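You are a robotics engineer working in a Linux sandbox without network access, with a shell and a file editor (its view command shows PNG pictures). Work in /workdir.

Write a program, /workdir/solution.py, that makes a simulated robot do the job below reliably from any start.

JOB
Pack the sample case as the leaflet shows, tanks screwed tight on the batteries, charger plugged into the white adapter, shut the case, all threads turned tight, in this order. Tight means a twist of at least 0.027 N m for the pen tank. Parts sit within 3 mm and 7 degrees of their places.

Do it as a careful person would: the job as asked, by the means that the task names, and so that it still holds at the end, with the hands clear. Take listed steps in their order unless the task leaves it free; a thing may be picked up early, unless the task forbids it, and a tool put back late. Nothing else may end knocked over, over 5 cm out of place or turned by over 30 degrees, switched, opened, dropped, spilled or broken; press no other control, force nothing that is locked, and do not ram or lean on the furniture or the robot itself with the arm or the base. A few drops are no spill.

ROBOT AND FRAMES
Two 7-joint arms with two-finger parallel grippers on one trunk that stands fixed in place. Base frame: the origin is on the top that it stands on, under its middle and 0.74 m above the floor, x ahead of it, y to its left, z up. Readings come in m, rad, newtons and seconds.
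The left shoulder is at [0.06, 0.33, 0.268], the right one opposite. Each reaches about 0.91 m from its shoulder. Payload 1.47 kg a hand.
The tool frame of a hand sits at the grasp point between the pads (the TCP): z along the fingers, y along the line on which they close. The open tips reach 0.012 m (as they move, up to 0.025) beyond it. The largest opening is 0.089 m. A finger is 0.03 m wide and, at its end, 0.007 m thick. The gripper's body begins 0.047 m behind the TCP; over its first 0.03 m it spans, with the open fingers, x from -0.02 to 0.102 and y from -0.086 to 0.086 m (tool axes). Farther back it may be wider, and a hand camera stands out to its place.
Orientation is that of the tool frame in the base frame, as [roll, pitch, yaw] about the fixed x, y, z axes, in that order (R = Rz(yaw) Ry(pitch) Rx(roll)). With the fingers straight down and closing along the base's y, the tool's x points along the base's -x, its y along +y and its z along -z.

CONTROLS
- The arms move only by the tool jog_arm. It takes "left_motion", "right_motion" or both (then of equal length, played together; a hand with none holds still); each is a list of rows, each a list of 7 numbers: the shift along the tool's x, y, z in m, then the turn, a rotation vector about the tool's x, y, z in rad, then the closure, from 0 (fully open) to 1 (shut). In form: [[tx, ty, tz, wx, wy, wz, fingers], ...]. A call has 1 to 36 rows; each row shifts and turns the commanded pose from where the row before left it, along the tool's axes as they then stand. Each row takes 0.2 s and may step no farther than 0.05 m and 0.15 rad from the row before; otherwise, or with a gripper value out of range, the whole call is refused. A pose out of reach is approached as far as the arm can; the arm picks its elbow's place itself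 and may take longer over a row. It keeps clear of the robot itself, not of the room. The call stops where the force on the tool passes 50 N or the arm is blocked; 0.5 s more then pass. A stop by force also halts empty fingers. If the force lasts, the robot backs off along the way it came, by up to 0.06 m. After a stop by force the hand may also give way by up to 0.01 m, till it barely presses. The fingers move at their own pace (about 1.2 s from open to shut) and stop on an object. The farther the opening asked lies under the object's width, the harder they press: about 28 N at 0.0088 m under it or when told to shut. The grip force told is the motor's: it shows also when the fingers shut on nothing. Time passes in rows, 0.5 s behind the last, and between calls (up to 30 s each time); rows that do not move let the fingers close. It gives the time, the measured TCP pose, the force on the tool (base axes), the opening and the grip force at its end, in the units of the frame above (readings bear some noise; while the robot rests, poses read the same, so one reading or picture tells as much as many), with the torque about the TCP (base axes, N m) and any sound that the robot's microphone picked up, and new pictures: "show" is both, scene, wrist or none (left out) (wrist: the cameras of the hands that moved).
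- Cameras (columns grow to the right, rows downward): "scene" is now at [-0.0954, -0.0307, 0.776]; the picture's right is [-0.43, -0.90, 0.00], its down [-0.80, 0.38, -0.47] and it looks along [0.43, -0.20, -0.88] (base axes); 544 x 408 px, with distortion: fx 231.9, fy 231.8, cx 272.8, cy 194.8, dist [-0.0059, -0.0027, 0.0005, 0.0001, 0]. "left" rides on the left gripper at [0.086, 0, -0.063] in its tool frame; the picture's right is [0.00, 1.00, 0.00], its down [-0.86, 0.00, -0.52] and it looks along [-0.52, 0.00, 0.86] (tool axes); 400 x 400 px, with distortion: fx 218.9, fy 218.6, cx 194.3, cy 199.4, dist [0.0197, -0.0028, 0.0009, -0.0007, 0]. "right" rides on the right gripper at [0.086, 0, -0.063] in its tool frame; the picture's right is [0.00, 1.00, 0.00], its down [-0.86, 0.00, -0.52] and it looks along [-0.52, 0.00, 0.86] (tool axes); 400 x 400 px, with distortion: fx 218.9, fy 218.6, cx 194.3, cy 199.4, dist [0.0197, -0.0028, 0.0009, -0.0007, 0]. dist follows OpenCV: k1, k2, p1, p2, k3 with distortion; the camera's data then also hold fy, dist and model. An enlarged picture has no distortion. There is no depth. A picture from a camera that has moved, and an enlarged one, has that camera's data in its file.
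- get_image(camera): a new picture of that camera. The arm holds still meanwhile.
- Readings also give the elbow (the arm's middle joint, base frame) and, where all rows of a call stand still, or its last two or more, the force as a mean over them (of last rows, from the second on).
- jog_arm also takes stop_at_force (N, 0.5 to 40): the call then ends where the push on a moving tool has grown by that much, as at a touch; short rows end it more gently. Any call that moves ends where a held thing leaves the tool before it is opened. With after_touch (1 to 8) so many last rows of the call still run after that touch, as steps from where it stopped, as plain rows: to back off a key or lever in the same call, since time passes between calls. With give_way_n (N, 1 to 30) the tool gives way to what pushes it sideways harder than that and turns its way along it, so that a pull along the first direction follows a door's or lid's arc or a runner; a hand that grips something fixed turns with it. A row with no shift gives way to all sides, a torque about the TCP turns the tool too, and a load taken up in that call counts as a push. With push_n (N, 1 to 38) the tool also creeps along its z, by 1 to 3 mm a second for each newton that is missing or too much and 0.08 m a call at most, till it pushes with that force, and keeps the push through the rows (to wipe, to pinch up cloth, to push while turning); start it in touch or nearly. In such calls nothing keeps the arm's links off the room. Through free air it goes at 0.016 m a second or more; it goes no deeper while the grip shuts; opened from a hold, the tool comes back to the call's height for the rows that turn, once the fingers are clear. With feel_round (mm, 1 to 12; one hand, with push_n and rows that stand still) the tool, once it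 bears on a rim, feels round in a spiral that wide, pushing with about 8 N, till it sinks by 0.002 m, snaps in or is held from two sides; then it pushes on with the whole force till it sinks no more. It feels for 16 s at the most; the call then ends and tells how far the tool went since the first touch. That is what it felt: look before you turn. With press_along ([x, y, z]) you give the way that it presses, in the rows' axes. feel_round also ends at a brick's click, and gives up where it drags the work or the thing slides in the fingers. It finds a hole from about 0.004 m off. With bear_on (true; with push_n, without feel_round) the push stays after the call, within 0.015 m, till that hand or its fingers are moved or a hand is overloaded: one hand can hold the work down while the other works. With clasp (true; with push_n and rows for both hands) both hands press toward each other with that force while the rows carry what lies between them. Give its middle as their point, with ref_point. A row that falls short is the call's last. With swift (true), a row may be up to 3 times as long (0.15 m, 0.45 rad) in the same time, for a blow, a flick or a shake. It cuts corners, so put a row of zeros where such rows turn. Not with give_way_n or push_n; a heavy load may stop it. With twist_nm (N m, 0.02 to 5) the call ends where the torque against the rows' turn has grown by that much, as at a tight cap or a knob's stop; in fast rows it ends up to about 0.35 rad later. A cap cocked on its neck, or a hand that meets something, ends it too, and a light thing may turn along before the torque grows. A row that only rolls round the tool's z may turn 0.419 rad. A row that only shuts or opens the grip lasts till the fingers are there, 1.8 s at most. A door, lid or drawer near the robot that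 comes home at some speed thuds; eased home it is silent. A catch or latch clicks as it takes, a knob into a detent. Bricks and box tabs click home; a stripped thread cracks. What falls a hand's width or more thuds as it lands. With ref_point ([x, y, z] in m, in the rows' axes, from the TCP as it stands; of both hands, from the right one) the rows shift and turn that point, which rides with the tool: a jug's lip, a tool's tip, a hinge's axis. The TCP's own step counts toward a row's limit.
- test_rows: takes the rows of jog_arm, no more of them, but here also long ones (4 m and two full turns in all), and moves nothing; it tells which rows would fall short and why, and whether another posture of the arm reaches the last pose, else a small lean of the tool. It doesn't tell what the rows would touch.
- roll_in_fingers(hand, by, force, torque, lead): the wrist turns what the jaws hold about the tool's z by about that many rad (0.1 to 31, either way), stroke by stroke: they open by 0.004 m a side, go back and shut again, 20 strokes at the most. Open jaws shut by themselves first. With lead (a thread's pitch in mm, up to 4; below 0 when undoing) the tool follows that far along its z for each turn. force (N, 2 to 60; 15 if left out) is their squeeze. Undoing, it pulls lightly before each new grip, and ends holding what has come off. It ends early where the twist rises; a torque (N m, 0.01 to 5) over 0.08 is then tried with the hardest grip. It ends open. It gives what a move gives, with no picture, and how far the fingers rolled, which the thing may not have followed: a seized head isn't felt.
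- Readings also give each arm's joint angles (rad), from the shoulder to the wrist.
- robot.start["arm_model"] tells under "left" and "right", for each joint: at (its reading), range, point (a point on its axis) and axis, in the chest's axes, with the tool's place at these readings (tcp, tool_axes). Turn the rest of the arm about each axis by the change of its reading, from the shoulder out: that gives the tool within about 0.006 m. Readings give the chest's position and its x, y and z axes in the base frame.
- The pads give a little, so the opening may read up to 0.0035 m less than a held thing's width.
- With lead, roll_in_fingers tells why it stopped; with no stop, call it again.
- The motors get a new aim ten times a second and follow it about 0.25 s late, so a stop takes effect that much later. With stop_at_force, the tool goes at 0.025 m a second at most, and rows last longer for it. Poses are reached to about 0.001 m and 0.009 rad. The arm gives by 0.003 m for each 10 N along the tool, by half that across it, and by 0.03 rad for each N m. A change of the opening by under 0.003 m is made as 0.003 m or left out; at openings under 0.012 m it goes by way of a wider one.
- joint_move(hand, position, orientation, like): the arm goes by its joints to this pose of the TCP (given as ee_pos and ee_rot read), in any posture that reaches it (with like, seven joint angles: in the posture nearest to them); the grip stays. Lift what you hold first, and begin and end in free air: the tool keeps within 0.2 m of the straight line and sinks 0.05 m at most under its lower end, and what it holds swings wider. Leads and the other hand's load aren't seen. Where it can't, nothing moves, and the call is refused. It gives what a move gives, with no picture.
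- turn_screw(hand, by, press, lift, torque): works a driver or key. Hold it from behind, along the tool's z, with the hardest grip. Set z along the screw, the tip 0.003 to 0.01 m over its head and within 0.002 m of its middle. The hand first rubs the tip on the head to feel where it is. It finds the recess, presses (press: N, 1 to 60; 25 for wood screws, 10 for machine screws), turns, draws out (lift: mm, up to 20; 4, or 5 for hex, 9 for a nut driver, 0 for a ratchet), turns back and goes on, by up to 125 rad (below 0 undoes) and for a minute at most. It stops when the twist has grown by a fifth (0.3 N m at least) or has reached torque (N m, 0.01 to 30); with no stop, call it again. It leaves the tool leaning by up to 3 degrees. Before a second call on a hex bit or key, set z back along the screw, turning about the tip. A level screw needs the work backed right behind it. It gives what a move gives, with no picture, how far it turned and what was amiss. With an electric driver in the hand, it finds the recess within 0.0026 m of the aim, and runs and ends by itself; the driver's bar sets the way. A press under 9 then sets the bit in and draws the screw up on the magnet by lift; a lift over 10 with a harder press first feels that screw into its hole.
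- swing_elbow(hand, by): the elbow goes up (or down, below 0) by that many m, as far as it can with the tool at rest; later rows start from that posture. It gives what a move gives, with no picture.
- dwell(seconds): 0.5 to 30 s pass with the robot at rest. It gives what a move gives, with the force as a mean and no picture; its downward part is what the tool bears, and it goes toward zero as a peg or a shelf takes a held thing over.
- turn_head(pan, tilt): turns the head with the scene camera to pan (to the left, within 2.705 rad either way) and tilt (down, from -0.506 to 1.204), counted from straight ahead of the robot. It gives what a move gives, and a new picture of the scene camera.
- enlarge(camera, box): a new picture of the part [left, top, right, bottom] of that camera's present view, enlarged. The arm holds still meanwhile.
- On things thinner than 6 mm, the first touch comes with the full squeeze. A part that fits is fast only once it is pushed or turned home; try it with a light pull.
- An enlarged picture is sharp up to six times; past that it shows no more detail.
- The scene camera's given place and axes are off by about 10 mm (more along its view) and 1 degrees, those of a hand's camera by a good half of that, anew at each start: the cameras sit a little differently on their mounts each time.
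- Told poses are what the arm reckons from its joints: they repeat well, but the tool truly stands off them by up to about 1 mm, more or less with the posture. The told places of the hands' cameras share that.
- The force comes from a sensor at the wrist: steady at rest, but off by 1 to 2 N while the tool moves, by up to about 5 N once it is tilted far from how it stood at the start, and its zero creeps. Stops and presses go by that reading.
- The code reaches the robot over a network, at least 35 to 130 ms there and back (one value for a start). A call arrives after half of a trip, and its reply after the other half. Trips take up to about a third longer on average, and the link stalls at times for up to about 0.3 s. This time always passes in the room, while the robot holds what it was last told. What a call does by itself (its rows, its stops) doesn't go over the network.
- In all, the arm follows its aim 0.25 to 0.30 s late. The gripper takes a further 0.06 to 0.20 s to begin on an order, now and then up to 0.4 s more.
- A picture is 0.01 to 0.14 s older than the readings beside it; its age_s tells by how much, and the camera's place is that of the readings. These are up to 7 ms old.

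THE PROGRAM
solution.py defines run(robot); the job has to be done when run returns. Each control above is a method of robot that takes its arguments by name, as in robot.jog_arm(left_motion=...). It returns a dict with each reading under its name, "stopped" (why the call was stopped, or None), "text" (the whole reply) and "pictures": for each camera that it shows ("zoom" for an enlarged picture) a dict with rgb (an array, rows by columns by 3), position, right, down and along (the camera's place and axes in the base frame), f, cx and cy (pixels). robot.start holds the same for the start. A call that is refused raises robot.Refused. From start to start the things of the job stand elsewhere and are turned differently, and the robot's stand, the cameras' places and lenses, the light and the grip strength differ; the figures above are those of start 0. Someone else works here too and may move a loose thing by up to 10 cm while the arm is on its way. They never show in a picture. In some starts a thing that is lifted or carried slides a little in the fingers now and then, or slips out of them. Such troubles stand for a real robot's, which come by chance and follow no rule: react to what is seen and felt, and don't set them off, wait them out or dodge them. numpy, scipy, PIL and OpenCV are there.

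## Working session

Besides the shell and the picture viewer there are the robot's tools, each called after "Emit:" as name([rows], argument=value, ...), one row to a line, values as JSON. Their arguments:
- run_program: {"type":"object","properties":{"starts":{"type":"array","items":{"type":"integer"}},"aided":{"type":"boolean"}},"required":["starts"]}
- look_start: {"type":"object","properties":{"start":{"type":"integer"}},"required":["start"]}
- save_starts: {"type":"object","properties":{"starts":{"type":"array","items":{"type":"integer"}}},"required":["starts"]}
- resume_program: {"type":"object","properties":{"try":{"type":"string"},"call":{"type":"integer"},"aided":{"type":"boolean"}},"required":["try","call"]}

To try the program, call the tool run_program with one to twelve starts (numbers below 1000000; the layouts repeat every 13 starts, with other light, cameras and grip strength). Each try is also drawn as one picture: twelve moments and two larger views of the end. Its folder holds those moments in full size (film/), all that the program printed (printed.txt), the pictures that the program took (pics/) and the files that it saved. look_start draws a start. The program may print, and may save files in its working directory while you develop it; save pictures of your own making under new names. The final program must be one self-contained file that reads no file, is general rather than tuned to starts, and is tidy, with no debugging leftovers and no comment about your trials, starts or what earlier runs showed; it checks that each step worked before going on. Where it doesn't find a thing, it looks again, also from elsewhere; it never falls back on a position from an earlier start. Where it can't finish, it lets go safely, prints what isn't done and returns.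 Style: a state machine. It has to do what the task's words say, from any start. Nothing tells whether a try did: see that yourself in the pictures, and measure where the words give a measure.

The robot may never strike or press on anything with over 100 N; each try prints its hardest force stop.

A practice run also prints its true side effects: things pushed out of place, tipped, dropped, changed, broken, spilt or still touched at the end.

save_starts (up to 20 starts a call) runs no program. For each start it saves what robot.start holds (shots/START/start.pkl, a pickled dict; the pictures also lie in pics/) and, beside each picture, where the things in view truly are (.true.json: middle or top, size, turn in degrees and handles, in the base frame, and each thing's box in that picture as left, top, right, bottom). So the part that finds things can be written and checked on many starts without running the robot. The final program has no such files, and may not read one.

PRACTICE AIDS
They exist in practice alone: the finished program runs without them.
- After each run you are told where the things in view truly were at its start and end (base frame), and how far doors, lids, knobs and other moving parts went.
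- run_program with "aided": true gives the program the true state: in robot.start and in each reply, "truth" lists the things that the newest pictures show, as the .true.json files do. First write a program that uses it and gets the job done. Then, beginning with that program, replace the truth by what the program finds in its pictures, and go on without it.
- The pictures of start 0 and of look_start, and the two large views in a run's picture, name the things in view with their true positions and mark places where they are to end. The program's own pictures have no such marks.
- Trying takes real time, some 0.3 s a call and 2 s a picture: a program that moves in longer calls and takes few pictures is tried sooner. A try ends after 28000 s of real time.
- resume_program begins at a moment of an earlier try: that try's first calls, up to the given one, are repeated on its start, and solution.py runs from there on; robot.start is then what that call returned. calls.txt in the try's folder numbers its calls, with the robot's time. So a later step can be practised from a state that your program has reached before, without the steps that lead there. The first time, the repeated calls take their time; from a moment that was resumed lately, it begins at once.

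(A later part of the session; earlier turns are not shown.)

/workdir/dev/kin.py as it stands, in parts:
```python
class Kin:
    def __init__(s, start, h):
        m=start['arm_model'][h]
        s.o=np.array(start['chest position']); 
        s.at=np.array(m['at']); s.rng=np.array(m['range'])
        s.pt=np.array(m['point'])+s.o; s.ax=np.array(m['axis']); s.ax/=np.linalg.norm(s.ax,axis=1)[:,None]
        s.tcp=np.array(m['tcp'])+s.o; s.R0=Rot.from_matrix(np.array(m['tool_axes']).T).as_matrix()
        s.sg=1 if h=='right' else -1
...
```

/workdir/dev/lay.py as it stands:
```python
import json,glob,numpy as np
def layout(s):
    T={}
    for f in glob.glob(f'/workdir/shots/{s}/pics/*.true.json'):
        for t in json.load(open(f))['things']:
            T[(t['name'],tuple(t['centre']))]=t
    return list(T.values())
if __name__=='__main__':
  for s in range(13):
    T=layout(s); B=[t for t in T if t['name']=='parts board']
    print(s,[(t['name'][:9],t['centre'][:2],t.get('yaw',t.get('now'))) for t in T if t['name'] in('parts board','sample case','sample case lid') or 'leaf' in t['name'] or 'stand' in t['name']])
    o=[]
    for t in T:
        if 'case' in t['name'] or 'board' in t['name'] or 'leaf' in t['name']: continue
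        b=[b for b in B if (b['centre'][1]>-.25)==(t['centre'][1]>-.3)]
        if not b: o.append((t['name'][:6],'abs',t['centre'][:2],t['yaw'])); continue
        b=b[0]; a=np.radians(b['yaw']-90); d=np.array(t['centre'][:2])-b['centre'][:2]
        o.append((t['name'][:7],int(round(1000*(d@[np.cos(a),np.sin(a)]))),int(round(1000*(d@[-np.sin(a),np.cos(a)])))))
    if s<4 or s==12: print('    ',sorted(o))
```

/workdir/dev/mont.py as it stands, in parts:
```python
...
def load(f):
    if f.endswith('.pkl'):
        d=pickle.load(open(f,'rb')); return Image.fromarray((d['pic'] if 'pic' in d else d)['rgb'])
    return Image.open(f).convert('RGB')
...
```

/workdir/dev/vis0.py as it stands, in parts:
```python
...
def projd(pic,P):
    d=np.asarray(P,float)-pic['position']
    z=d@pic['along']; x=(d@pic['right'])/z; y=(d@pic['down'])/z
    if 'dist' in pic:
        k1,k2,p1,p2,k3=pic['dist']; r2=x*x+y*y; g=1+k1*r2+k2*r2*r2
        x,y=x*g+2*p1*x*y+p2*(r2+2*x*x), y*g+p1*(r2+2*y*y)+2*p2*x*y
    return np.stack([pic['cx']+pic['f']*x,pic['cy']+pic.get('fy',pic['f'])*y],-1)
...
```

View /workdir/pics/m1.png

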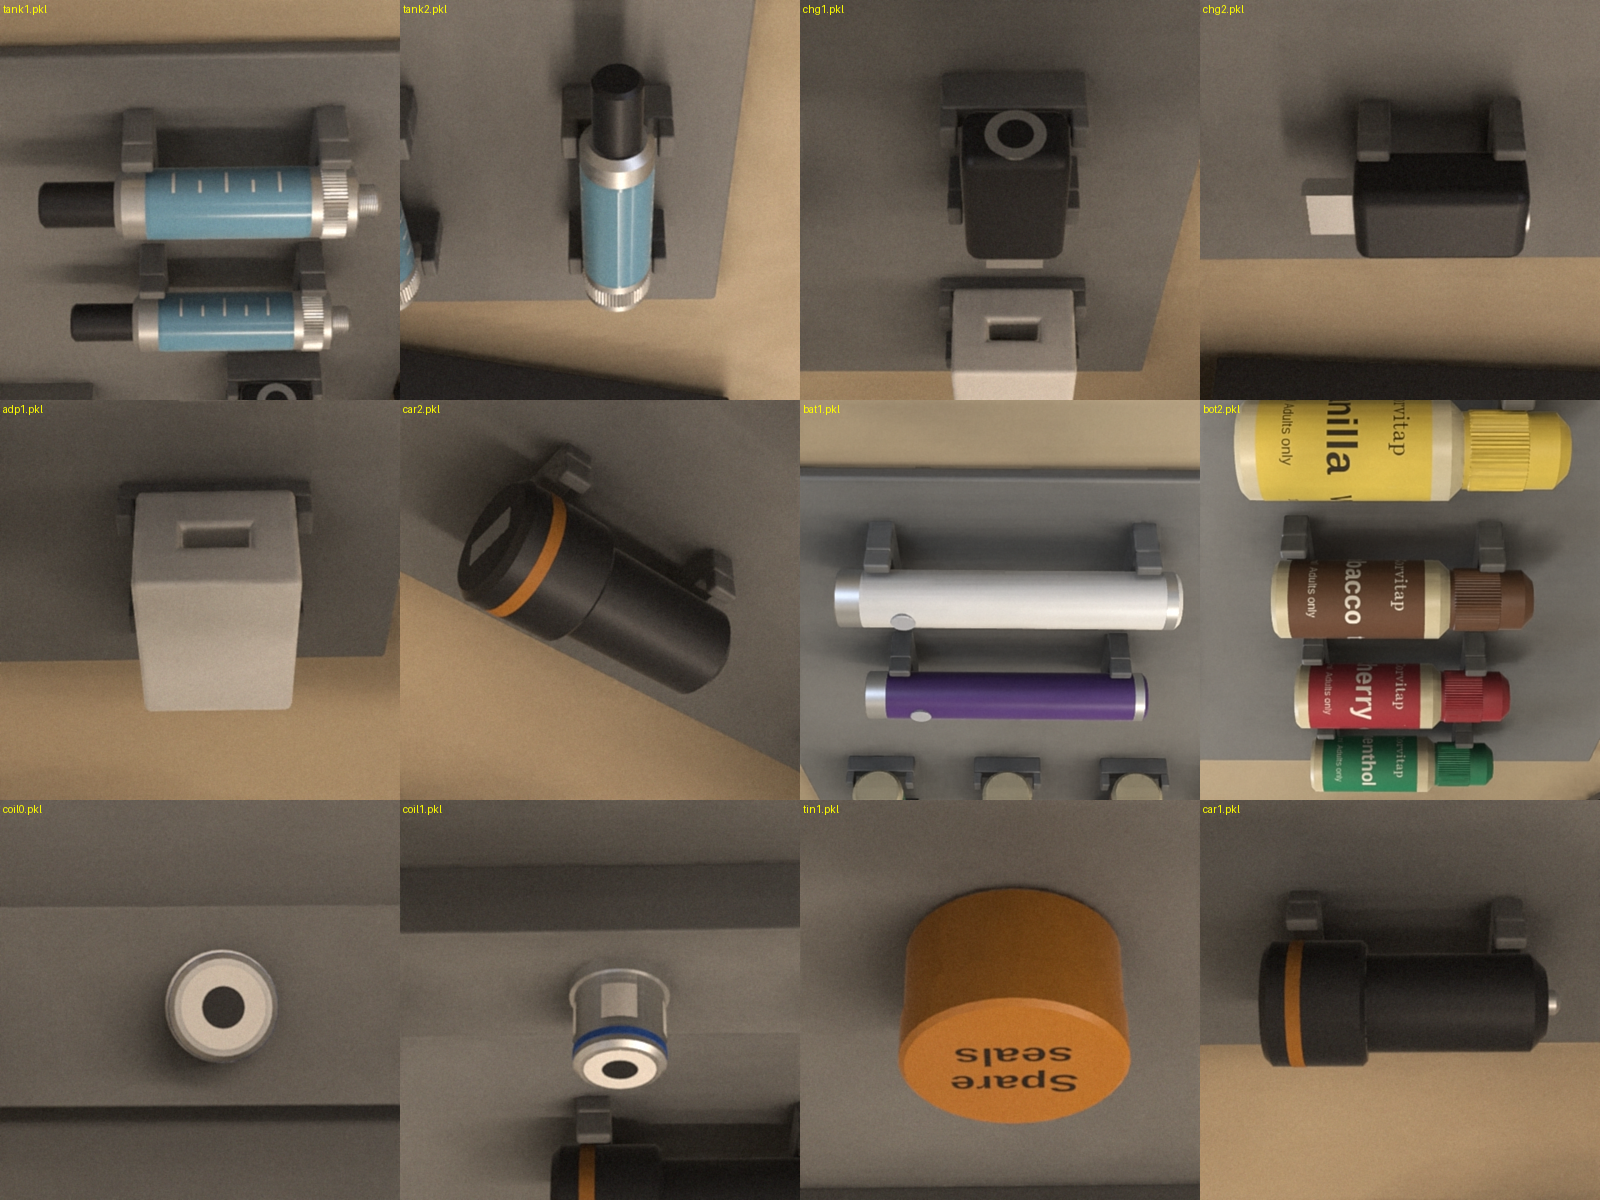

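```bash
mkdir -p /workdir/src && cd /workdir && cat > src/a_geom.py <<'EOF'
"""Pack the sample case as its leaflet shows and shut it.

The hand cameras are calibrated on their own fingers, every part is found by its colours and measured by
fitting its outline, and the arms move on routes that are checked against the lid, the room and each other.
Poses are 4 x 4 matrices in the base frame; lengths are in metres unless a table says millimetres.
"""
import itertools
from dataclasses import dataclass, field

import cv2
import numpy as np
from scipy.sparse.csgraph import dijkstra
from scipy.spatial.transform import Rotation

MM = 0.001
DEG = np.pi / 180
UP = np.array([0.0, 0.0, 1.0])


class Trouble(Exception):
    """A step did not work; the state machine takes stock and tries it again."""


# ---------------------------------------------------------------- geometry

def shift(x=0.0, y=0.0, z=0.0):
    pose = np.eye(4)
    pose[:3, 3] = x, y, z
    return pose


def turn(x=0.0, y=0.0, z=0.0):
    pose = np.eye(4)
    pose[:3, :3] = cv2.Rodrigues(np.array([x, y, z], float))[0]
    return pose


def inv(pose):
    return np.linalg.inv(pose)


def apply(pose, points):
    """Points (..., n, 3) carried by a pose or by a stack of poses."""
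    points = np.asarray(points, float)
    if points.ndim == 1:
        return pose[..., :3, :3] @ points + pose[..., :3, 3]
    return points @ np.swapaxes(pose[..., :3, :3], -1, -2) + pose[..., None, :3, 3]


def unit(vectors):
    return vectors / np.maximum(np.linalg.norm(vectors, axis=-1, keepdims=True), 1e-12)


def rotvec(pose):
    return Rotation.from_matrix(pose[..., :3, :3]).as_rotvec()


def nudge(pose, change):
    """The pose shifted by change[:3] and turned about its origin by change[3:], both in the outer frame."""
    moved = turn(*change[3:]) @ pose
    moved[:3, 3] = pose[:3, 3] + change[:3]
    return moved


def offset(start, end):
    """The change that nudges start onto end."""
    return np.r_[end[:3, 3] - start[:3, 3], rotvec(end @ inv(start))]


def raised(pose, height):
    return shift(z=height) @ pose


def heading(vector):
    return np.arctan2(vector[1], vector[0])


def angle_between(a, b):
    return np.arccos(np.clip(unit(a) @ unit(b), -1, 1))


def frame(origin, x_axis, z_hint):
    """The pose with this origin and x axis whose z axis lies nearest to z_hint."""
    x_axis = unit(np.asarray(x_axis, float))
    y_axis = unit(np.cross(z_hint, x_axis))
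    pose = shift(*origin)
    pose[:3, :3] = np.c_[x_axis, y_axis, np.cross(x_axis, y_axis)]
    return pose


def pointing_down(yaw, lean=0.0):
    """Fingers down with the camera's side at this heading; the hand's top leans toward that side."""
    return turn(z=yaw) @ turn(x=np.pi) @ turn(y=-lean)


def box_distance(pose, half, points):
    """Signed distance of points from a box."""
    beyond = np.abs((points - pose[:3, 3]) @ pose[:3, :3]) - half
    return np.linalg.norm(np.maximum(beyond, 0), axis=-1) + np.minimum(beyond.max(-1), 0)


EOF
cat > src/b_arm.py <<'EOF'
# ---------------------------------------------------------------- arms and routes

FULL_OPENING = 0.0887
# Balls round the right arm's links with all joints at zero, from its base: link, x, y, z, radius (mm).
LINK_BALLS = np.array([
    (0, 0, 0, 30, 64), (0, 0, 0, 90, 50), (0, 0, 0, 140, 50), (1, 0, 0, 200, 50), (1, 0, -10, 268, 56),
    (1, 0, 40, 268, 54), (2, 0, 90, 268, 50), (2, 0, 95, 320, 48), (2, 0, 85, 370, 50), (2, 0, 40, 390, 55),
    (2, 0, 0, 400, 55), (3, 0, 0, 470, 48), (3, 30, 0, 530, 50), (3, 52, 0, 561, 50), (3, 52, -40, 561, 50),
    (3, 40, 0, 590, 45), (4, 52, -85, 561, 48), (4, 30, -85, 620, 40), (4, -10, -50, 680, 50),
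    (4, -25, 0, 710, 48), (5, -25, 0, 770, 45), (5, -25, 20, 830, 40), (5, -25, 50, 903, 45),
    (6, -25, -20, 903, 45), (6, -65, -10, 900, 45), (6, -101, 0, 890, 42), (6, -101, 0, 940, 42),
    (7, -101, 0, 990, 40), (7, -101, 0, 1035, 43)])
# Balls round the gripper's body, the box on its back and its camera, in the tool frame: x, y, z, radius (mm).
BODY_BALLS = np.array([
    (0, 28, -70, 28), (0, -28, -70, 28), (0, 0, -70, 28), (0, 18, -100, 36), (0, -18, -100, 36),
    (-38, 0, -92, 22), (-38, 0, -110, 22), (93, 0, -75, 21), (65, 0, -97, 15)])
# The room round the work: middle and half sizes of the head's foot and stalk, the leaflet stand and two walls.
ROOM = [((0.015, 0.0, 0.05), (0.075, 0.05, 0.05)), ((-0.04, -0.01, 0.4), (0.08, 0.045, 0.4)),
        ((-0.07, -0.64, 0.14), (0.13, 0.24, 0.14)), ((0.0, 0.97, 0.5), (2.0, 0.5, 1.0)),
        ((-0.77, 0.0, 0.5), (0.5, 2.0, 1.0))]
WORK_AREA = np.array([(0.08, -0.82), (0.44, 0.30)])
ROUTE_FLOOR = 0.044
ROUTE_MARGIN = 0.012


def finger_tip(opening):
    """How far the finger tips reach beyond the TCP at this opening."""
    return np.sqrt(0.055 ** 2 - (0.035465 - (FULL_OPENING - opening) / 2) ** 2) - 0.030039


def finger_balls(opening):
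    """Balls round the knuckles (first four) and the fingers, in the tool frame."""
    half, tip = opening / 2, finger_tip(opening)
    side = [(0, 0.033 + 0.7 * half, -0.042, 0.021), (0, 0.016 + half, -0.02, 0.017)]
    side += [(x, half + 0.005, tip - z, 0.0105) for x in (-0.008, 0.008) for z in (0.009, 0.026)]
    return np.array([(x, sign * y, z, r) for x, y, z, r in side for sign in (1, -1)])


class Arm:
    """Kinematics of one arm, for stacks of postures."""

    def __init__(self, start, side):
        model, chest = start["arm_model"][side], np.array(start["chest position"])
        self.mirror = 1 if side == "right" else -1
        self.reading, self.limits = np.array(model["at"]), np.array(model["range"])
        self.axes, self.points = unit(np.array(model["axis"], float)), np.array(model["point"]) + chest
        self.twists = np.zeros((7, 4, 4))
        for twist, axis, point in zip(self.twists, self.axes, self.points):
            twist[:3, :3] = np.cross(np.eye(3), axis)
            twist[:3, 3] = np.cross(point, axis)
        self.tool_at_reading = frame(np.array(model["tcp"]) + chest, model["tool_axes"][0], model["tool_axes"][2])
        self.base = self.points[0] * (1, 1, 0)
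        self.link_of = LINK_BALLS[:, 0]
        upright = LINK_BALLS[:, 1:4] * (MM, self.mirror * MM, MM) + self.base
        self.centres = apply(inv(self.links(np.zeros(7)))[self.link_of], upright[:, None])

    def links(self, joints):
        change = (joints - self.reading)[..., None, None]
        steps = np.eye(4) + np.sin(change) * self.twists + (1 - np.cos(change)) * (self.twists @ self.twists)
        poses = [np.broadcast_to(np.eye(4), steps.shape[:-3] + (4, 4))]
        for joint in range(7):
            poses.append(poses[-1] @ steps[..., joint, :, :])
        return np.stack(poses, -3)

    def tool(self, joints):
        return self.links(joints)[..., 7, :, :] @ self.tool_at_reading

    def balls(self, joints, tool_balls):
        """Centres and radii of the balls of the links, followed by those that ride with the tool."""
        links = self.links(joints)
        on_links = apply(links[..., self.link_of, :, :], self.centres)[..., 0, :]
        on_tool = apply(links[..., 7, :, :] @ self.tool_at_reading, tool_balls[:, :3])
        return np.concatenate([on_links, on_tool], -2), np.r_[LINK_BALLS[:, 4] * MM, tool_balls[:, 3]]

    def solve(self, goal, joints, rounds):
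        """The postures nearest to the given ones that put the tool at the goal, and which of them get there."""
        for _ in range(rounds):
            links = self.links(joints)
            tool = links[:, 7] @ self.tool_at_reading
            axes = (links[:, :7, :3, :3] @ self.axes[:, :, None])[..., 0]
            levers = tool[:, None, :3, 3] - apply(links[:, :7], self.points[:, None])[:, :, 0]
            error = np.c_[goal[..., :3, 3] - tool[:, :3, 3],
                          0.3 * rotvec(goal[..., :3, :3] @ np.swapaxes(tool[:, :3, :3], 1, 2))]
            effect = np.concatenate([np.cross(axes, levers), 0.3 * axes], 2)
            step = (effect @ np.linalg.solve(np.swapaxes(effect, 1, 2) @ effect + 1e-4 * np.eye(6),
                                             error[..., None]))[..., 0]
            step /= np.maximum(1, np.abs(step).max(1, keepdims=True) / 0.5)
            joints = np.clip(joints + step, self.limits[:, 0] + 0.08, self.limits[:, 1] - 0.08)
        return joints, np.linalg.norm(error, axis=1) < 1.5 * MM

    def seeds(self, goal):
        """Rough postures with the elbow up, from which to solve for a goal."""
        bearing = self.mirror * heading(apply(goal, (0, 0, -0.2)) - self.base)
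        return np.array([(bearing - elbow, -0.3, elbow, 2.3, wrist, 1.2, roll) for elbow in (-1.2, -0.6, 0, 0.6, 1.2)
                         for wrist in (-1.2, 0, 1.2) for roll in (-2.0, 0, 2.0)])


class Planner:
    """Clearance, postures and routes of one arm among boxes and the balls of the other arm."""

    def __init__(self, arm, joints, opening, load, boxes, others):
        self.arm, self.joints, self.boxes, self.others = arm, joints, boxes, others
        self.loaded = len(load) > 0
        self.tool_balls = np.vstack([BODY_BALLS * MM, finger_balls(opening), load])
        link_of = np.r_[arm.link_of, np.full(len(self.tool_balls), 8)]
        self.tips = np.arange(len(link_of)) >= len(LINK_BALLS) + len(BODY_BALLS) + 4
        self.moving = link_of >= 2
        near, far = link_of[:, None], link_of[None]
        self.pairs = np.nonzero((near <= 2) & (far >= 5) | (near <= 4) & (far >= 7) | (near == 5) & (far == 8))

    def clearance(self, joints, working=False):
        """The least gap of each posture. At work the fingers may go down among the parts and to the other hand."""
        centres, radii = self.arm.balls(joints, self.tool_balls)
        first, second = self.pairs
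        own = np.linalg.norm(centres[:, first] - centres[:, second], axis=-1) - radii[first] - radii[second]
        gaps = np.min([box_distance(pose, half, centres) for pose, half in self.boxes], 0)
        away = centres[..., 2] - (0.02 if working else ROUTE_FLOOR - ROUTE_MARGIN)
        squares = (centres ** 2).sum(-1)[..., None] - 2 * centres @ self.others[0].T + (self.others[0] ** 2).sum(-1)
        away = np.minimum(away, (np.sqrt(np.abs(squares)) - self.others[1]).min(-1))
        gaps = np.minimum(gaps, np.where(self.tips & working, np.inf, away)) - radii
        return np.minimum(gaps[:, self.moving].min(1), own.min(1))

    def follow(self, joints, poses):
        """Where straight moves through the poses lead from each posture, and the least gap on the way."""
        least = self.clearance(joints, working=True)
        for start, end in zip(poses, poses[1:]):
            change = offset(start, end)
            count = int(max(np.linalg.norm(change[:3]) / 0.03, np.linalg.norm(change[3:]) / 0.15)) + 1
            for step in range(1, count + 1):
                joints, reached = self.arm.solve(nudge(start, change * step / count), joints, 3)
                least = np.where(reached, np.minimum(least, self.clearance(joints, working=True)), -1)
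        return joints, least

    def postures(self, poses, margin=ROUTE_MARGIN):
        """(cost, posture) at the first pose, best first, from which the others are reached in straight moves."""
        joints, reached = self.arm.solve(poses[0], np.vstack([self.joints, self.arm.seeds(poses[0])]), 22)
        joints = joints[reached]
        if not len(joints):
            return []
        ends, gaps = self.follow(joints, poses)
        slack = np.minimum(np.abs(joints[..., None] - self.arm.limits), np.abs(ends[..., None] - self.arm.limits))
        costs = (60 * np.maximum(0.035 - gaps, 0) + 2 * np.maximum(0.4 - slack.min((1, 2)), 0)
                 + 0.1 * np.abs(joints - self.joints).max(1) + 0.15 * np.abs(joints[:, 2])
                 + 0.1 * np.abs(joints[:, 4]) + np.maximum(0.3 - joints[:, 5], 0))
        return [(costs[k], joints[k]) for k in np.argsort(costs) if gaps[k] >= margin]

    def route(self, goal):
        """Postures that lead to the goal on straight lines of the joints, or None. A load stays low over the table."""
        ends = np.array([self.joints, goal])
        places = self.arm.tool(ends)[:, :3, 3]
        margin = min(ROUTE_MARGIN, self.clearance(ends).min() - 2 * MM)
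        low = np.minimum(WORK_AREA[0], places[:, :2].min(0) - 0.01)
        high = np.maximum(WORK_AREA[1], places[:, :2].max(0) + 0.01)
        random = np.random.default_rng(0)
        for count, headroom in ((0, 0.04), (60, 0.04), (150, 0.08), (200, 0.25), (400, 0.35)):
            ceiling = places[:, 2].max() + (headroom if self.loaded else headroom + 0.15)

            def free(joints):
                at = self.arm.tool(joints)[:, :3, 3]
                over_table = (at[:, :2] > low).all(1) & (at[:, :2] < high).all(1)
                return (self.clearance(joints) >= margin) & (at[:, 2] < ceiling) & (over_table | (not self.loaded))

            nodes = ends
            if count:
                share = np.clip(random.uniform(-0.2, 1.2, (count, 1)), 0, 1)
                seeds = ends[0] + share * (ends[1] - ends[0]) + random.normal(0, 0.1 + headroom, (count, 7))
                vias = self.arm.tool(seeds)
                vias[:, :2, 3] += random.normal(0, 0.06, (count, 2))
                vias[:, 2, 3] = random.uniform(places[:, 2].min(), ceiling, count)
                joints = self.arm.solve(vias, seeds, 6)[0]
                nodes = np.vstack([ends, joints[free(joints)]])
            path = self._shortest(nodes, free)
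            if path:
                return path
        return None

    @staticmethod
    def _shortest(nodes, free):
        """The shortest free way from the first node to the second; edges are checked only when they are needed."""
        weights = np.linalg.norm((nodes[:, None] - nodes) * (1, 1, 0.7, 1, 0.5, 0.7, 0.4), axis=-1) ** 1.2 + 0.1
        checked = set()
        for _ in range(250):
            lengths, before = dijkstra(weights, indices=1, return_predecessors=True)
            if np.isinf(lengths[0]):
                return None
            path = [0]
            while path[-1] != 1:
                path.append(before[path[-1]])
            for a, b in sorted(set(zip(path, path[1:])) - checked):
                if not free(np.linspace(nodes[a], nodes[b], int(np.abs(nodes[a] - nodes[b]).max() / 0.04) + 2)).all():
                    weights[a, b] = weights[b, a] = 0
                    break
                checked.add((a, b))
            else:
                return list(nodes[path[1:]])
        return None


EOF
cat > dev/off.py <<'EOF'
import os; os.environ['OMP_NUM_THREADS']='1'; os.environ['OPENBLAS_NUM_THREADS']='1'
import glob,pickle,time,sys,json
sys.path.insert(0,'/workdir/dev')
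exec(''.join(open(f).read() for f in sorted(glob.glob('/workdir/src/*.py'))))
np.set_printoptions(precision=4,suppress=True,linewidth=170)
from lay import layout
def L(f): return pickle.load(open(f,'rb'))
OFF={'pen tank':None,'plug-in charger':(-16,-75,90),'white mains adapter':(-90,-75,90),'seal tin':(60,55,90),'car adapter':(-95,24,180),
 'purple pen battery':(55,31,90+90),'white pen battery':(105,31,180),'cherry sample bottle':(-56,30,270),'menthol sample bottle':(-56,80,270),'tobacco sample bottle':(-56,-20,270),'vanilla sample bottle':(-56,-70,270)}
def truth(s):
    T=layout(s%13); o={}
    for t in T:
        if t['name']=='sample case': o['case']=shift(*t['centre'][:2],0.026)@turn(z=(t['yaw']-90)*DEG)
        if OFF.get(t['name']):
            x,y,a=OFF[t['name']]; o['R' if t['centre'][1]<-.3 else 'L']=shift(*t['centre'][:2])@turn(z=(t['yaw']-a)*DEG)@shift(-x*MM,-y*MM)
    return o
EOF
cat > dev/t1.py <<'EOF'
exec(open('/workdir/dev/off.py').read())
for s in range(13):
    o=truth(s); print(s,{k:(np.round(v[:2,3],3).tolist(),round(heading(v[:3,0])/DEG)) for k,v in o.items()})
    st=L(f'shots/{s}/start.pkl')
    A={h:Arm(st,h) for h in('left','right')}
    q={h:np.array(st[h+'_joint angles']) for h in A}
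    for h,oth in(('left','right'),('right','left')):
        P=Planner(A[h],q[h],0.0887,np.zeros((0,4)),[(shift(*m),np.array(hf)) for m,hf in ROOM],A[oth].balls(q[oth],BODY_BALLS*MM))
        c,r=A[h].balls(q[h],P.tool_balls)
        print('   ',h,'clear',P.clearance(q[h][None]),'ymax',(c[:,1]+r).max().round(3),'xmin',(c[:,0]-r).min().round(3),end='')
    print()
EOF
python3 dev/t1.py
```

```text
0 {'case': ([0.294, -0.224], -15), 'R': ([0.225, -0.585], 23), 'L': ([0.264, 0.036], 3)}
    left clear [0.0911] ymax 0.394 xmin -0.039    right clear [-0.0135] ymax -0.245 xmin -0.077
1 {'case': ([0.268, -0.287], 3), 'R': ([0.232, -0.548], -5), 'L': ([0.206, 0.066], 7)}
    left clear [0.0907] ymax 0.394 xmin -0.052    right clear [0.01] ymax -0.229 xmin -0.067
2 {'case': ([0.277, -0.225], -32), 'R': ([0.29, -0.58], -15), 'L': ([0.239, 0.088], -6)}
    left clear [0.0908] ymax 0.394 xmin -0.046    right clear [-0.0196] ymax -0.246 xmin -0.077
3 {'case': ([0.281, -0.243], -6), 'R': ([0.225, -0.558], -28), 'L': ([0.249, 0.04], 2)}
    left clear [0.0861] ymax 0.394 xmin -0.054    right clear [0.0299] ymax -0.229 xmin -0.077
4 {'case': ([0.253, -0.228], 6), 'R': ([0.197, -0.538], -16), 'L': ([0.224, 0.07], -6)}
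    left clear [0.089] ymax 0.395 xmin -0.036    right clear [-0.0182] ymax -0.245 xmin -0.077
5 {'case': ([0.268, -0.283], 4), 'R': ([0.21, -0.592], -18), 'L': ([0.246, 0.039], -9)}
    left clear [0.09] ymax 0.394 xmin -0.056    right clear [0.0592] ymax -0.193 xmin -0.138
6 {'case': ([0.281, -0.251], 25), 'R': ([0.192, -0.571], -14), 'L': ([0.255, 0.071], -2)}
    left clear [0.0841] ymax 0.395 xmin -0.027    right clear [0.0585] ymax -0.23 xmin -0.078
7 {'case': ([0.3, -0.206], -2), 'R': ([0.251, -0.494], 5), 'L': ([0.236, 0.092], 6)}
    left clear [0.0843] ymax 0.395 xmin -0.028    right clear [0.0263] ymax -0.229 xmin -0.076
8 {'case': ([0.262, -0.259], 9), 'R': ([0.293, -0.588], -9), 'L': ([0.31, 0.017], 3)}
    left clear [0.09] ymax 0.394 xmin -0.057    right clear [0.0096] ymax -0.229 xmin -0.08
9 {'case': ([0.301, -0.258], -13), 'R': ([0.245, -0.59], 24), 'L': ([0.236, 0.09], -8)}
    left clear [0.0907] ymax 0.394 xmin -0.057    right clear [0.0577] ymax -0.23 xmin -0.075
10 {'case': ([0.296, -0.229], -16), 'R': ([0.24, -0.587], 23), 'L': ([0.277, 0.063], -22)}
    left clear [0.0829] ymax 0.394 xmin -0.05    right clear [-0.0024] ymax -0.229 xmin -0.072
11 {'case': ([0.275, -0.28], -5), 'R': ([0.23, -0.586], 2), 'L': ([0.223, 0.043], 15)}
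    left clear [0.0912] ymax 0.394 xmin -0.04    right clear [-0.0098] ymax -0.231 xmin -0.073
12 {'case': ([0.277, -0.243], 0), 'R': ([0.184, -0.523], 6), 'L': ([0.227, 0.073], 2)}
    left clear [0.0911] ymax 0.395 xmin -0.03    right clear [0.0588] ymax -0.23 xmin -0.085
```

```bash
cd /workdir && cat > dev/t2.py <<'EOF'
exec(open('/workdir/dev/off.py').read()); from vis0 import projd
from PIL import Image
ims=[]
for s in range(13):
    st=L(f'shots/{s}/start.pkl'); p=st['pictures']['scene']; im=cv2.resize(p['rgb'],None,fx=2,fy=2,interpolation=cv2.INTER_CUBIC)
    t=[t for t in layout(s) if 'leaf' in t['name']]
    if t: print(s,t[0])
    def line(a,b,c):
        u=(projd(p,np.linspace(a,b,10))*2+.5).astype(np.int32); cv2.polylines(im,[u],False,c,1)
    for y in(-0.40,-0.88): line((0.075,y,0),(-0.02,y,0.28),(255,0,0))
    line((0.075,-.4,0),(0.075,-.88,0),(255,0,0)); line((-.02,-.4,.28),(-.02,-.88,.28),(255,0,0))
    line((0.44,-.82,0),(0.44,.3,0),(0,0,255))
    ims.append(im[120:620,560:1088])
Image.fromarray(np.vstack([np.hstack([ims[k] for k in r]) for r in([0,1,2,4],[7,9,11,12])])).resize((1584,750)).save('pics/m1.png')
EOF
python3 dev/t2.py
```

```text
7 {'name': 'sample case leaflet', 'centre': [-0.051, -0.613, 0.133], 'size': [0.42, 0.193, 0.265], 'yaw': 87.0, 'tilt': 0, 'foot_top_z': [0.0, 0.265]}
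9 {'name': 'sample case leaflet', 'centre': [-0.047, -0.612, 0.133], 'size': [0.42, 0.193, 0.265], 'yaw': 86.0, 'tilt': 0, 'foot_top_z': [0.0, 0.265]}
11 {'name': 'sample case leaflet', 'centre': [-0.03, -0.624, 0.133], 'size': [0.42, 0.193, 0.265], 'yaw': 89.0, 'tilt': 0, 'foot_top_z': [0.0, 0.265]}
12 {'name': 'sample case leaflet', 'centre': [-0.089, -0.665, 0.133], 'size': [0.42, 0.193, 0.265], 'yaw': 96.0, 'tilt': 0, 'foot_top_z': [0.0, 0.265]}
```

View /workdir/pics/m1.png

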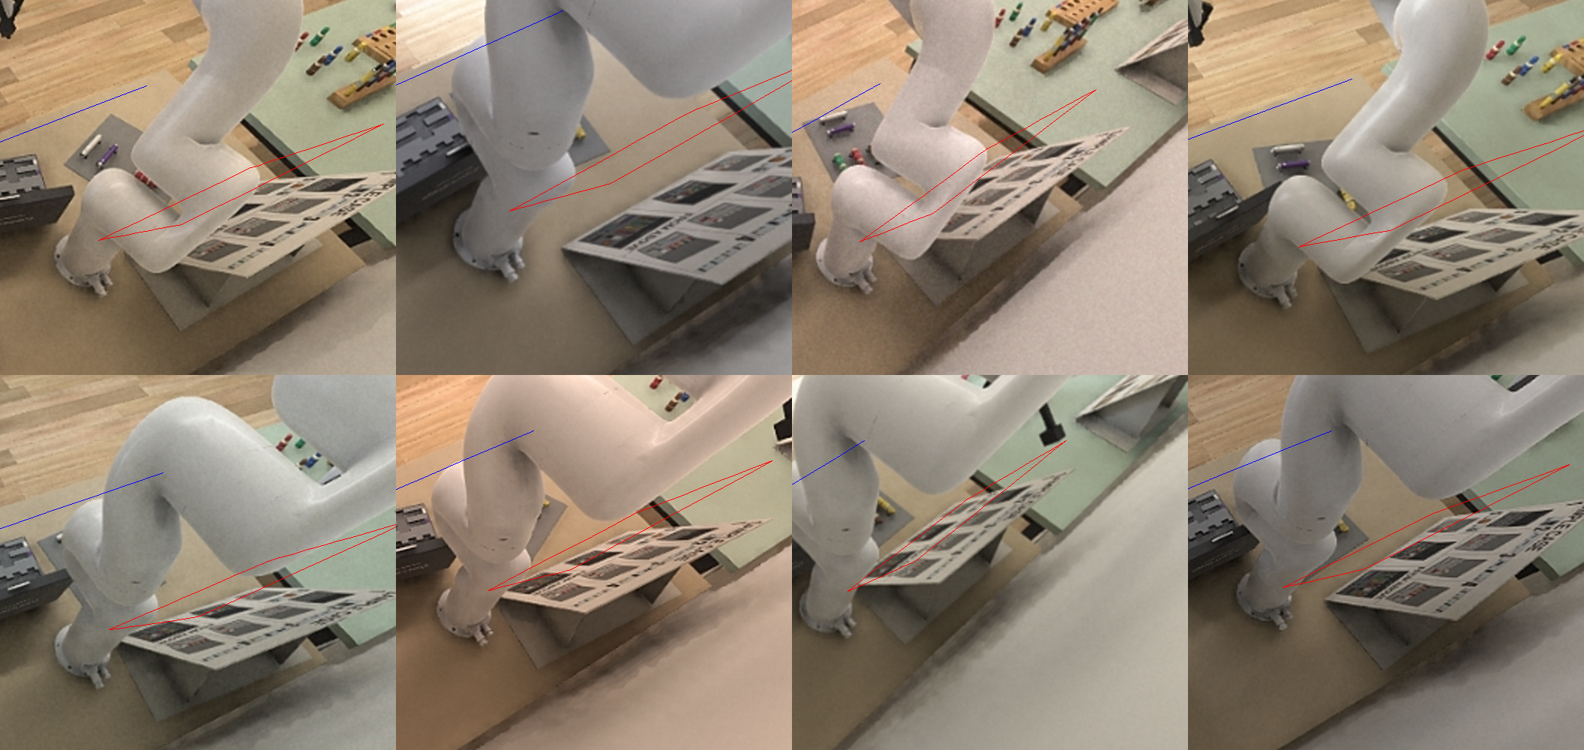

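```bash
cd /workdir && cat > dev/t3.py <<'EOF'
import numpy as np
def outline(s,d,lean):
    # lean>0: top toward +x of part ; s = axial place of the lowest corner's centre (lean!=0), d = lowest point below axis
    a=np.radians(lean); P=[]
    for sg in(-1,1):
        t=np.linspace(0,np.pi/2,10); P+=list(zip(sg*(12+4*np.sin(t)),4-4*np.cos(t)))+[(sg*16,h) for h in np.arange(4,30,1.)]
    P+=[(x,0) for x in np.arange(-12,12,1.)]
    R=np.array([[np.cos(a),np.sin(a)],[-np.sin(a),np.cos(a)]]); P=np.array(P)@R.T
    o=np.array([s,-d-P[:,1].min()]); 
    xs=np.arange(-90,90,.25); Q=(np.c_[xs,0*xs]-o)@R
    pad=(np.abs(Q[:,0])<14.5)&(Q[:,1]>1.6)
    dep=-(np.array([[14.5,1.6],[-14.5,1.6]])@R.T+o)[:,1].min()
    return P+o,xs[pad],dep
def dist(P,r):
    b=np.c_[np.maximum(r[0]-P[:,0],P[:,0]-r[1]),np.maximum(r[2]-P[:,1],P[:,1]-r[3])]
    return (np.linalg.norm(np.maximum(b,0),axis=1)+np.minimum(b.max(1),0)).min()
parts=dict(
 battery=dict(posts=[(-14,-8.5),(-76,-70)],body=(-78,0),slot=(-35.5,-7.5),foam=.75,other=[]),
 bottle=dict(posts=[(4,9.5),(49,54.5)],body=(2,40),slot=(9,31),foam=.2,other=[]),
 carbody=dict(posts=[(7,12.5),(45,50.5)],body=(21,52),slot=(27,49),foam=-1.7,other=[(0,20.5,-8,8)]),
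 carhead=dict(posts=[(7,12.5),(45,50.5)],body=(2,20),slot=(27,49),foam=-1.7,other=[]),
 charger=dict(posts=[(-7,-1.5),(-31.5,-26.5)],body=(-31.5,-2),slot=(0,0),foam=-.6,other=[]),
 tank=dict(posts=[(2.5,8),(39.5,45)],body=(1,46),slot=(-99,99),foam=-20,other=[]),
)
for n,p in parts.items():
  print(n)
  for lean in(-45,-35,-25,-20,-15,0,15,20,25,35,45):
    out=[]
    for rel in(0,2,4,6):
        best=None
        for d in (4,5,6,7,8):
          for s in np.arange(p['body'][0]-16,p['body'][1]+16,.5):
            P,x,dep=outline(s,d,lean); x=x[(x>p['body'][0])&(x<p['body'][1])]
            if len(x)<2 or dep<3: continue
            obs=[(a,b,-20,-2) for a,b in p['posts']]+p['other']
            m=min(dist(P,r) for r in obs)
            f=p['foam']-rel; m2=min(dist(P,r) for r in[(-200,p['slot'][0],-30,f),(p['slot'][1],200,-30,f)])
            sc=min(m,m2+.5,2)+.02*np.ptp(x)+.1*min(dep,5)
            if best is None or sc>best[0]: best=(sc,s,d,m,m2,x[0],x[-1],dep)
        out.append('r%d s%.1f d%d m%.1f/%.1f c%.0f..%.0f'%(rel,*best[1:7]) if best and min(best[3],best[4]+.5)>.9 else '-')
        if best and min(best[3],best[4]+.5)>1.8: break
    if set(out)!={'-'}: print('  ',lean,' | '.join(out))
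EOF
python3 dev/t3.py
```

```text
battery
   -45 r0 s-12.5 d7 m2.2/1.6 c-30..-18
   -35 r0 s-14.0 d7 m2.2/1.6 c-31..-18
   -25 r0 s-15.5 d6 m1.9/1.6 c-32..-18
   -20 r0 s-16.0 d5 m2.0/1.7 c-32..-19
   -15 - | r2 s-18.0 d5 m1.3/0.8 c-33..-18 | r4 s-18.5 d5 m1.4/0.9 c-34..-18 | r6 s-19.5 d5 m1.7/1.4 c-35..-19
   15 - | r2 s-32.0 d5 m1.5/0.5 c-32..-17 | r4 s-35.0 d5 m4.3/1.6 c-35..-20
   20 r0 s-32.0 d4 m1.7/0.9 c-26..-17 | r2 s-33.0 d5 m2.3/1.4 c-30..-18
   25 r0 s-33.5 d4 m3.1/1.5 c-26..-18
   35 r0 s-34.0 d6 m2.5/1.6 c-29..-18
   45 r0 s-35.0 d7 m2.2/1.7 c-30..-17
bottle
   -45 r0 s30.5 d6 m2.8/1.7 c14..24
   -35 r0 s29.5 d6 m2.5/1.6 c13..24
   -25 r0 s28.0 d4 m2.2/1.7 c13..21
   -20 r0 s27.5 d4 m1.7/1.4 c12..22 | r2 s28.5 d5 m2.3/1.9 c13..26
   -15 - | r2 s27.5 d5 m1.5/1.0 c12..28 | r4 s28.5 d6 m2.2/1.6 c13..32
   0 - | - | - | r6 s27.0 d5 m1.6/0.8 c13..40
   15 - | r2 s13.5 d5 m1.3/1.0 c13..29 | r4 s14.0 d5 m1.4/1.2 c14..29 | r6 s16.0 d5 m1.9/1.3 c16..31
   20 r0 s12.5 d4 m3.2/1.4 c18..28
   25 r0 s10.0 d4 m3.3/1.6 c17..25
   35 r0 s10.0 d6 m3.2/1.7 c15..26
   45 r0 s8.0 d6 m2.9/1.7 c14..25
carbody
   -45 r0 s48.5 d4 m2.2/4.4 c34..40
   -35 r0 s46.5 d5 m2.2/2.5 c31..40
   -25 r0 s45.5 d5 m2.0/1.7 c30..41
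   -20 r0 s45.0 d4 m2.2/1.6 c30..39
   -15 - | - | r4 s41.0 d5 m1.3/0.9 c26..41 | r6 s41.0 d5 m1.3/2.8 c26..41
   45 r0 s26.0 d4 m2.3/4.5 c34..41
carhead
   -45 - | - | r4 s30.5 d4 m2.2/1.7 c16..20
   -35 - | - | r4 s31.0 d4 m2.4/1.7 c16..20
   -25 - | - | r4 s31.0 d4 m2.2/1.7 c16..20
   -20 - | - | r4 s31.0 d4 m2.2/1.7 c16..20
   -15 - | - | r4 s30.5 d5 m1.5/0.7 c15..20 | r6 s31.5 d6 m2.2/1.7 c16..20
   0 - | - | r4 s-10.5 d5 m1.6/0.7 c2..4 | r6 s-11.0 d6 m2.0/1.7 c2..3
   15 - | - | r4 s23.0 d6 m2.0/1.8 c19..20
   20 - | - | r4 s12.0 d4 m2.1/1.7 c18..20
   25 - | - | r4 s10.0 d4 m2.1/1.7 c17..20
   35 - | - | r4 s8.0 d4 m2.0/1.7 c16..20
   45 - | - | r4 s8.0 d4 m2.3/1.7 c16..20
charger
   -45 - | - | r4 s-10.0 d4 m1.1/0.6 c-25..-18 | r6 s-7.5 d5 m2.1/1.6 c-23..-14
   -35 - | - | r4 s-9.5 d4 m1.1/0.6 c-24..-18 | r6 s-7.5 d5 m2.2/1.6 c-23..-14
   -25 - | - | r4 s-9.0 d4 m1.3/0.6 c-24..-16 | r6 s-7.5 d5 m2.3/1.6 c-23..-12
   -20 - | - | r4 s-9.0 d4 m1.3/0.6 c-24..-15 | r6 s-8.0 d4 m2.2/2.6 c-23..-14
   20 - | - | r4 s-29.5 d4 m1.2/0.6 c-24..-14 | r6 s-27.0 d4 m2.1/2.6 c-21..-12
   25 - | - | r4 s-31.0 d4 m1.3/0.6 c-24..-16 | r6 s-27.0 d5 m2.0/1.6 c-22..-11
   35 - | - | r4 s-32.5 d4 m1.1/0.6 c-24..-18 | r6 s-29.5 d5 m2.0/1.6 c-23..-14
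   45 - | - | r4 s-32.5 d4 m1.2/0.6 c-24..-18 | r6 s-30.0 d5 m2.2/1.6 c-23..-14
tank
   -45 r0 s30.0 d8 m2.1/67.4 c11..26
   -35 r0 s29.0 d8 m2.1/65.2 c11..27
   -25 r0 s28.5 d8 m2.3/62.7 c12..30
   -20 r0 s28.0 d8 m2.3/61.7 c11..33
   -15 r0 s27.0 d6 m2.2/62.0 c11..31
   15 r0 s18.5 d6 m2.0/66.2 c14..34
   20 r0 s18.5 d8 m2.1/65.2 c13..35
   25 r0 s14.0 d8 m2.0/68.4 c12..31
   35 r0 s9.5 d8 m2.2/68.8 c12..27
   45 r0 s7.5 d8 m2.2/67.2 c12..26
```

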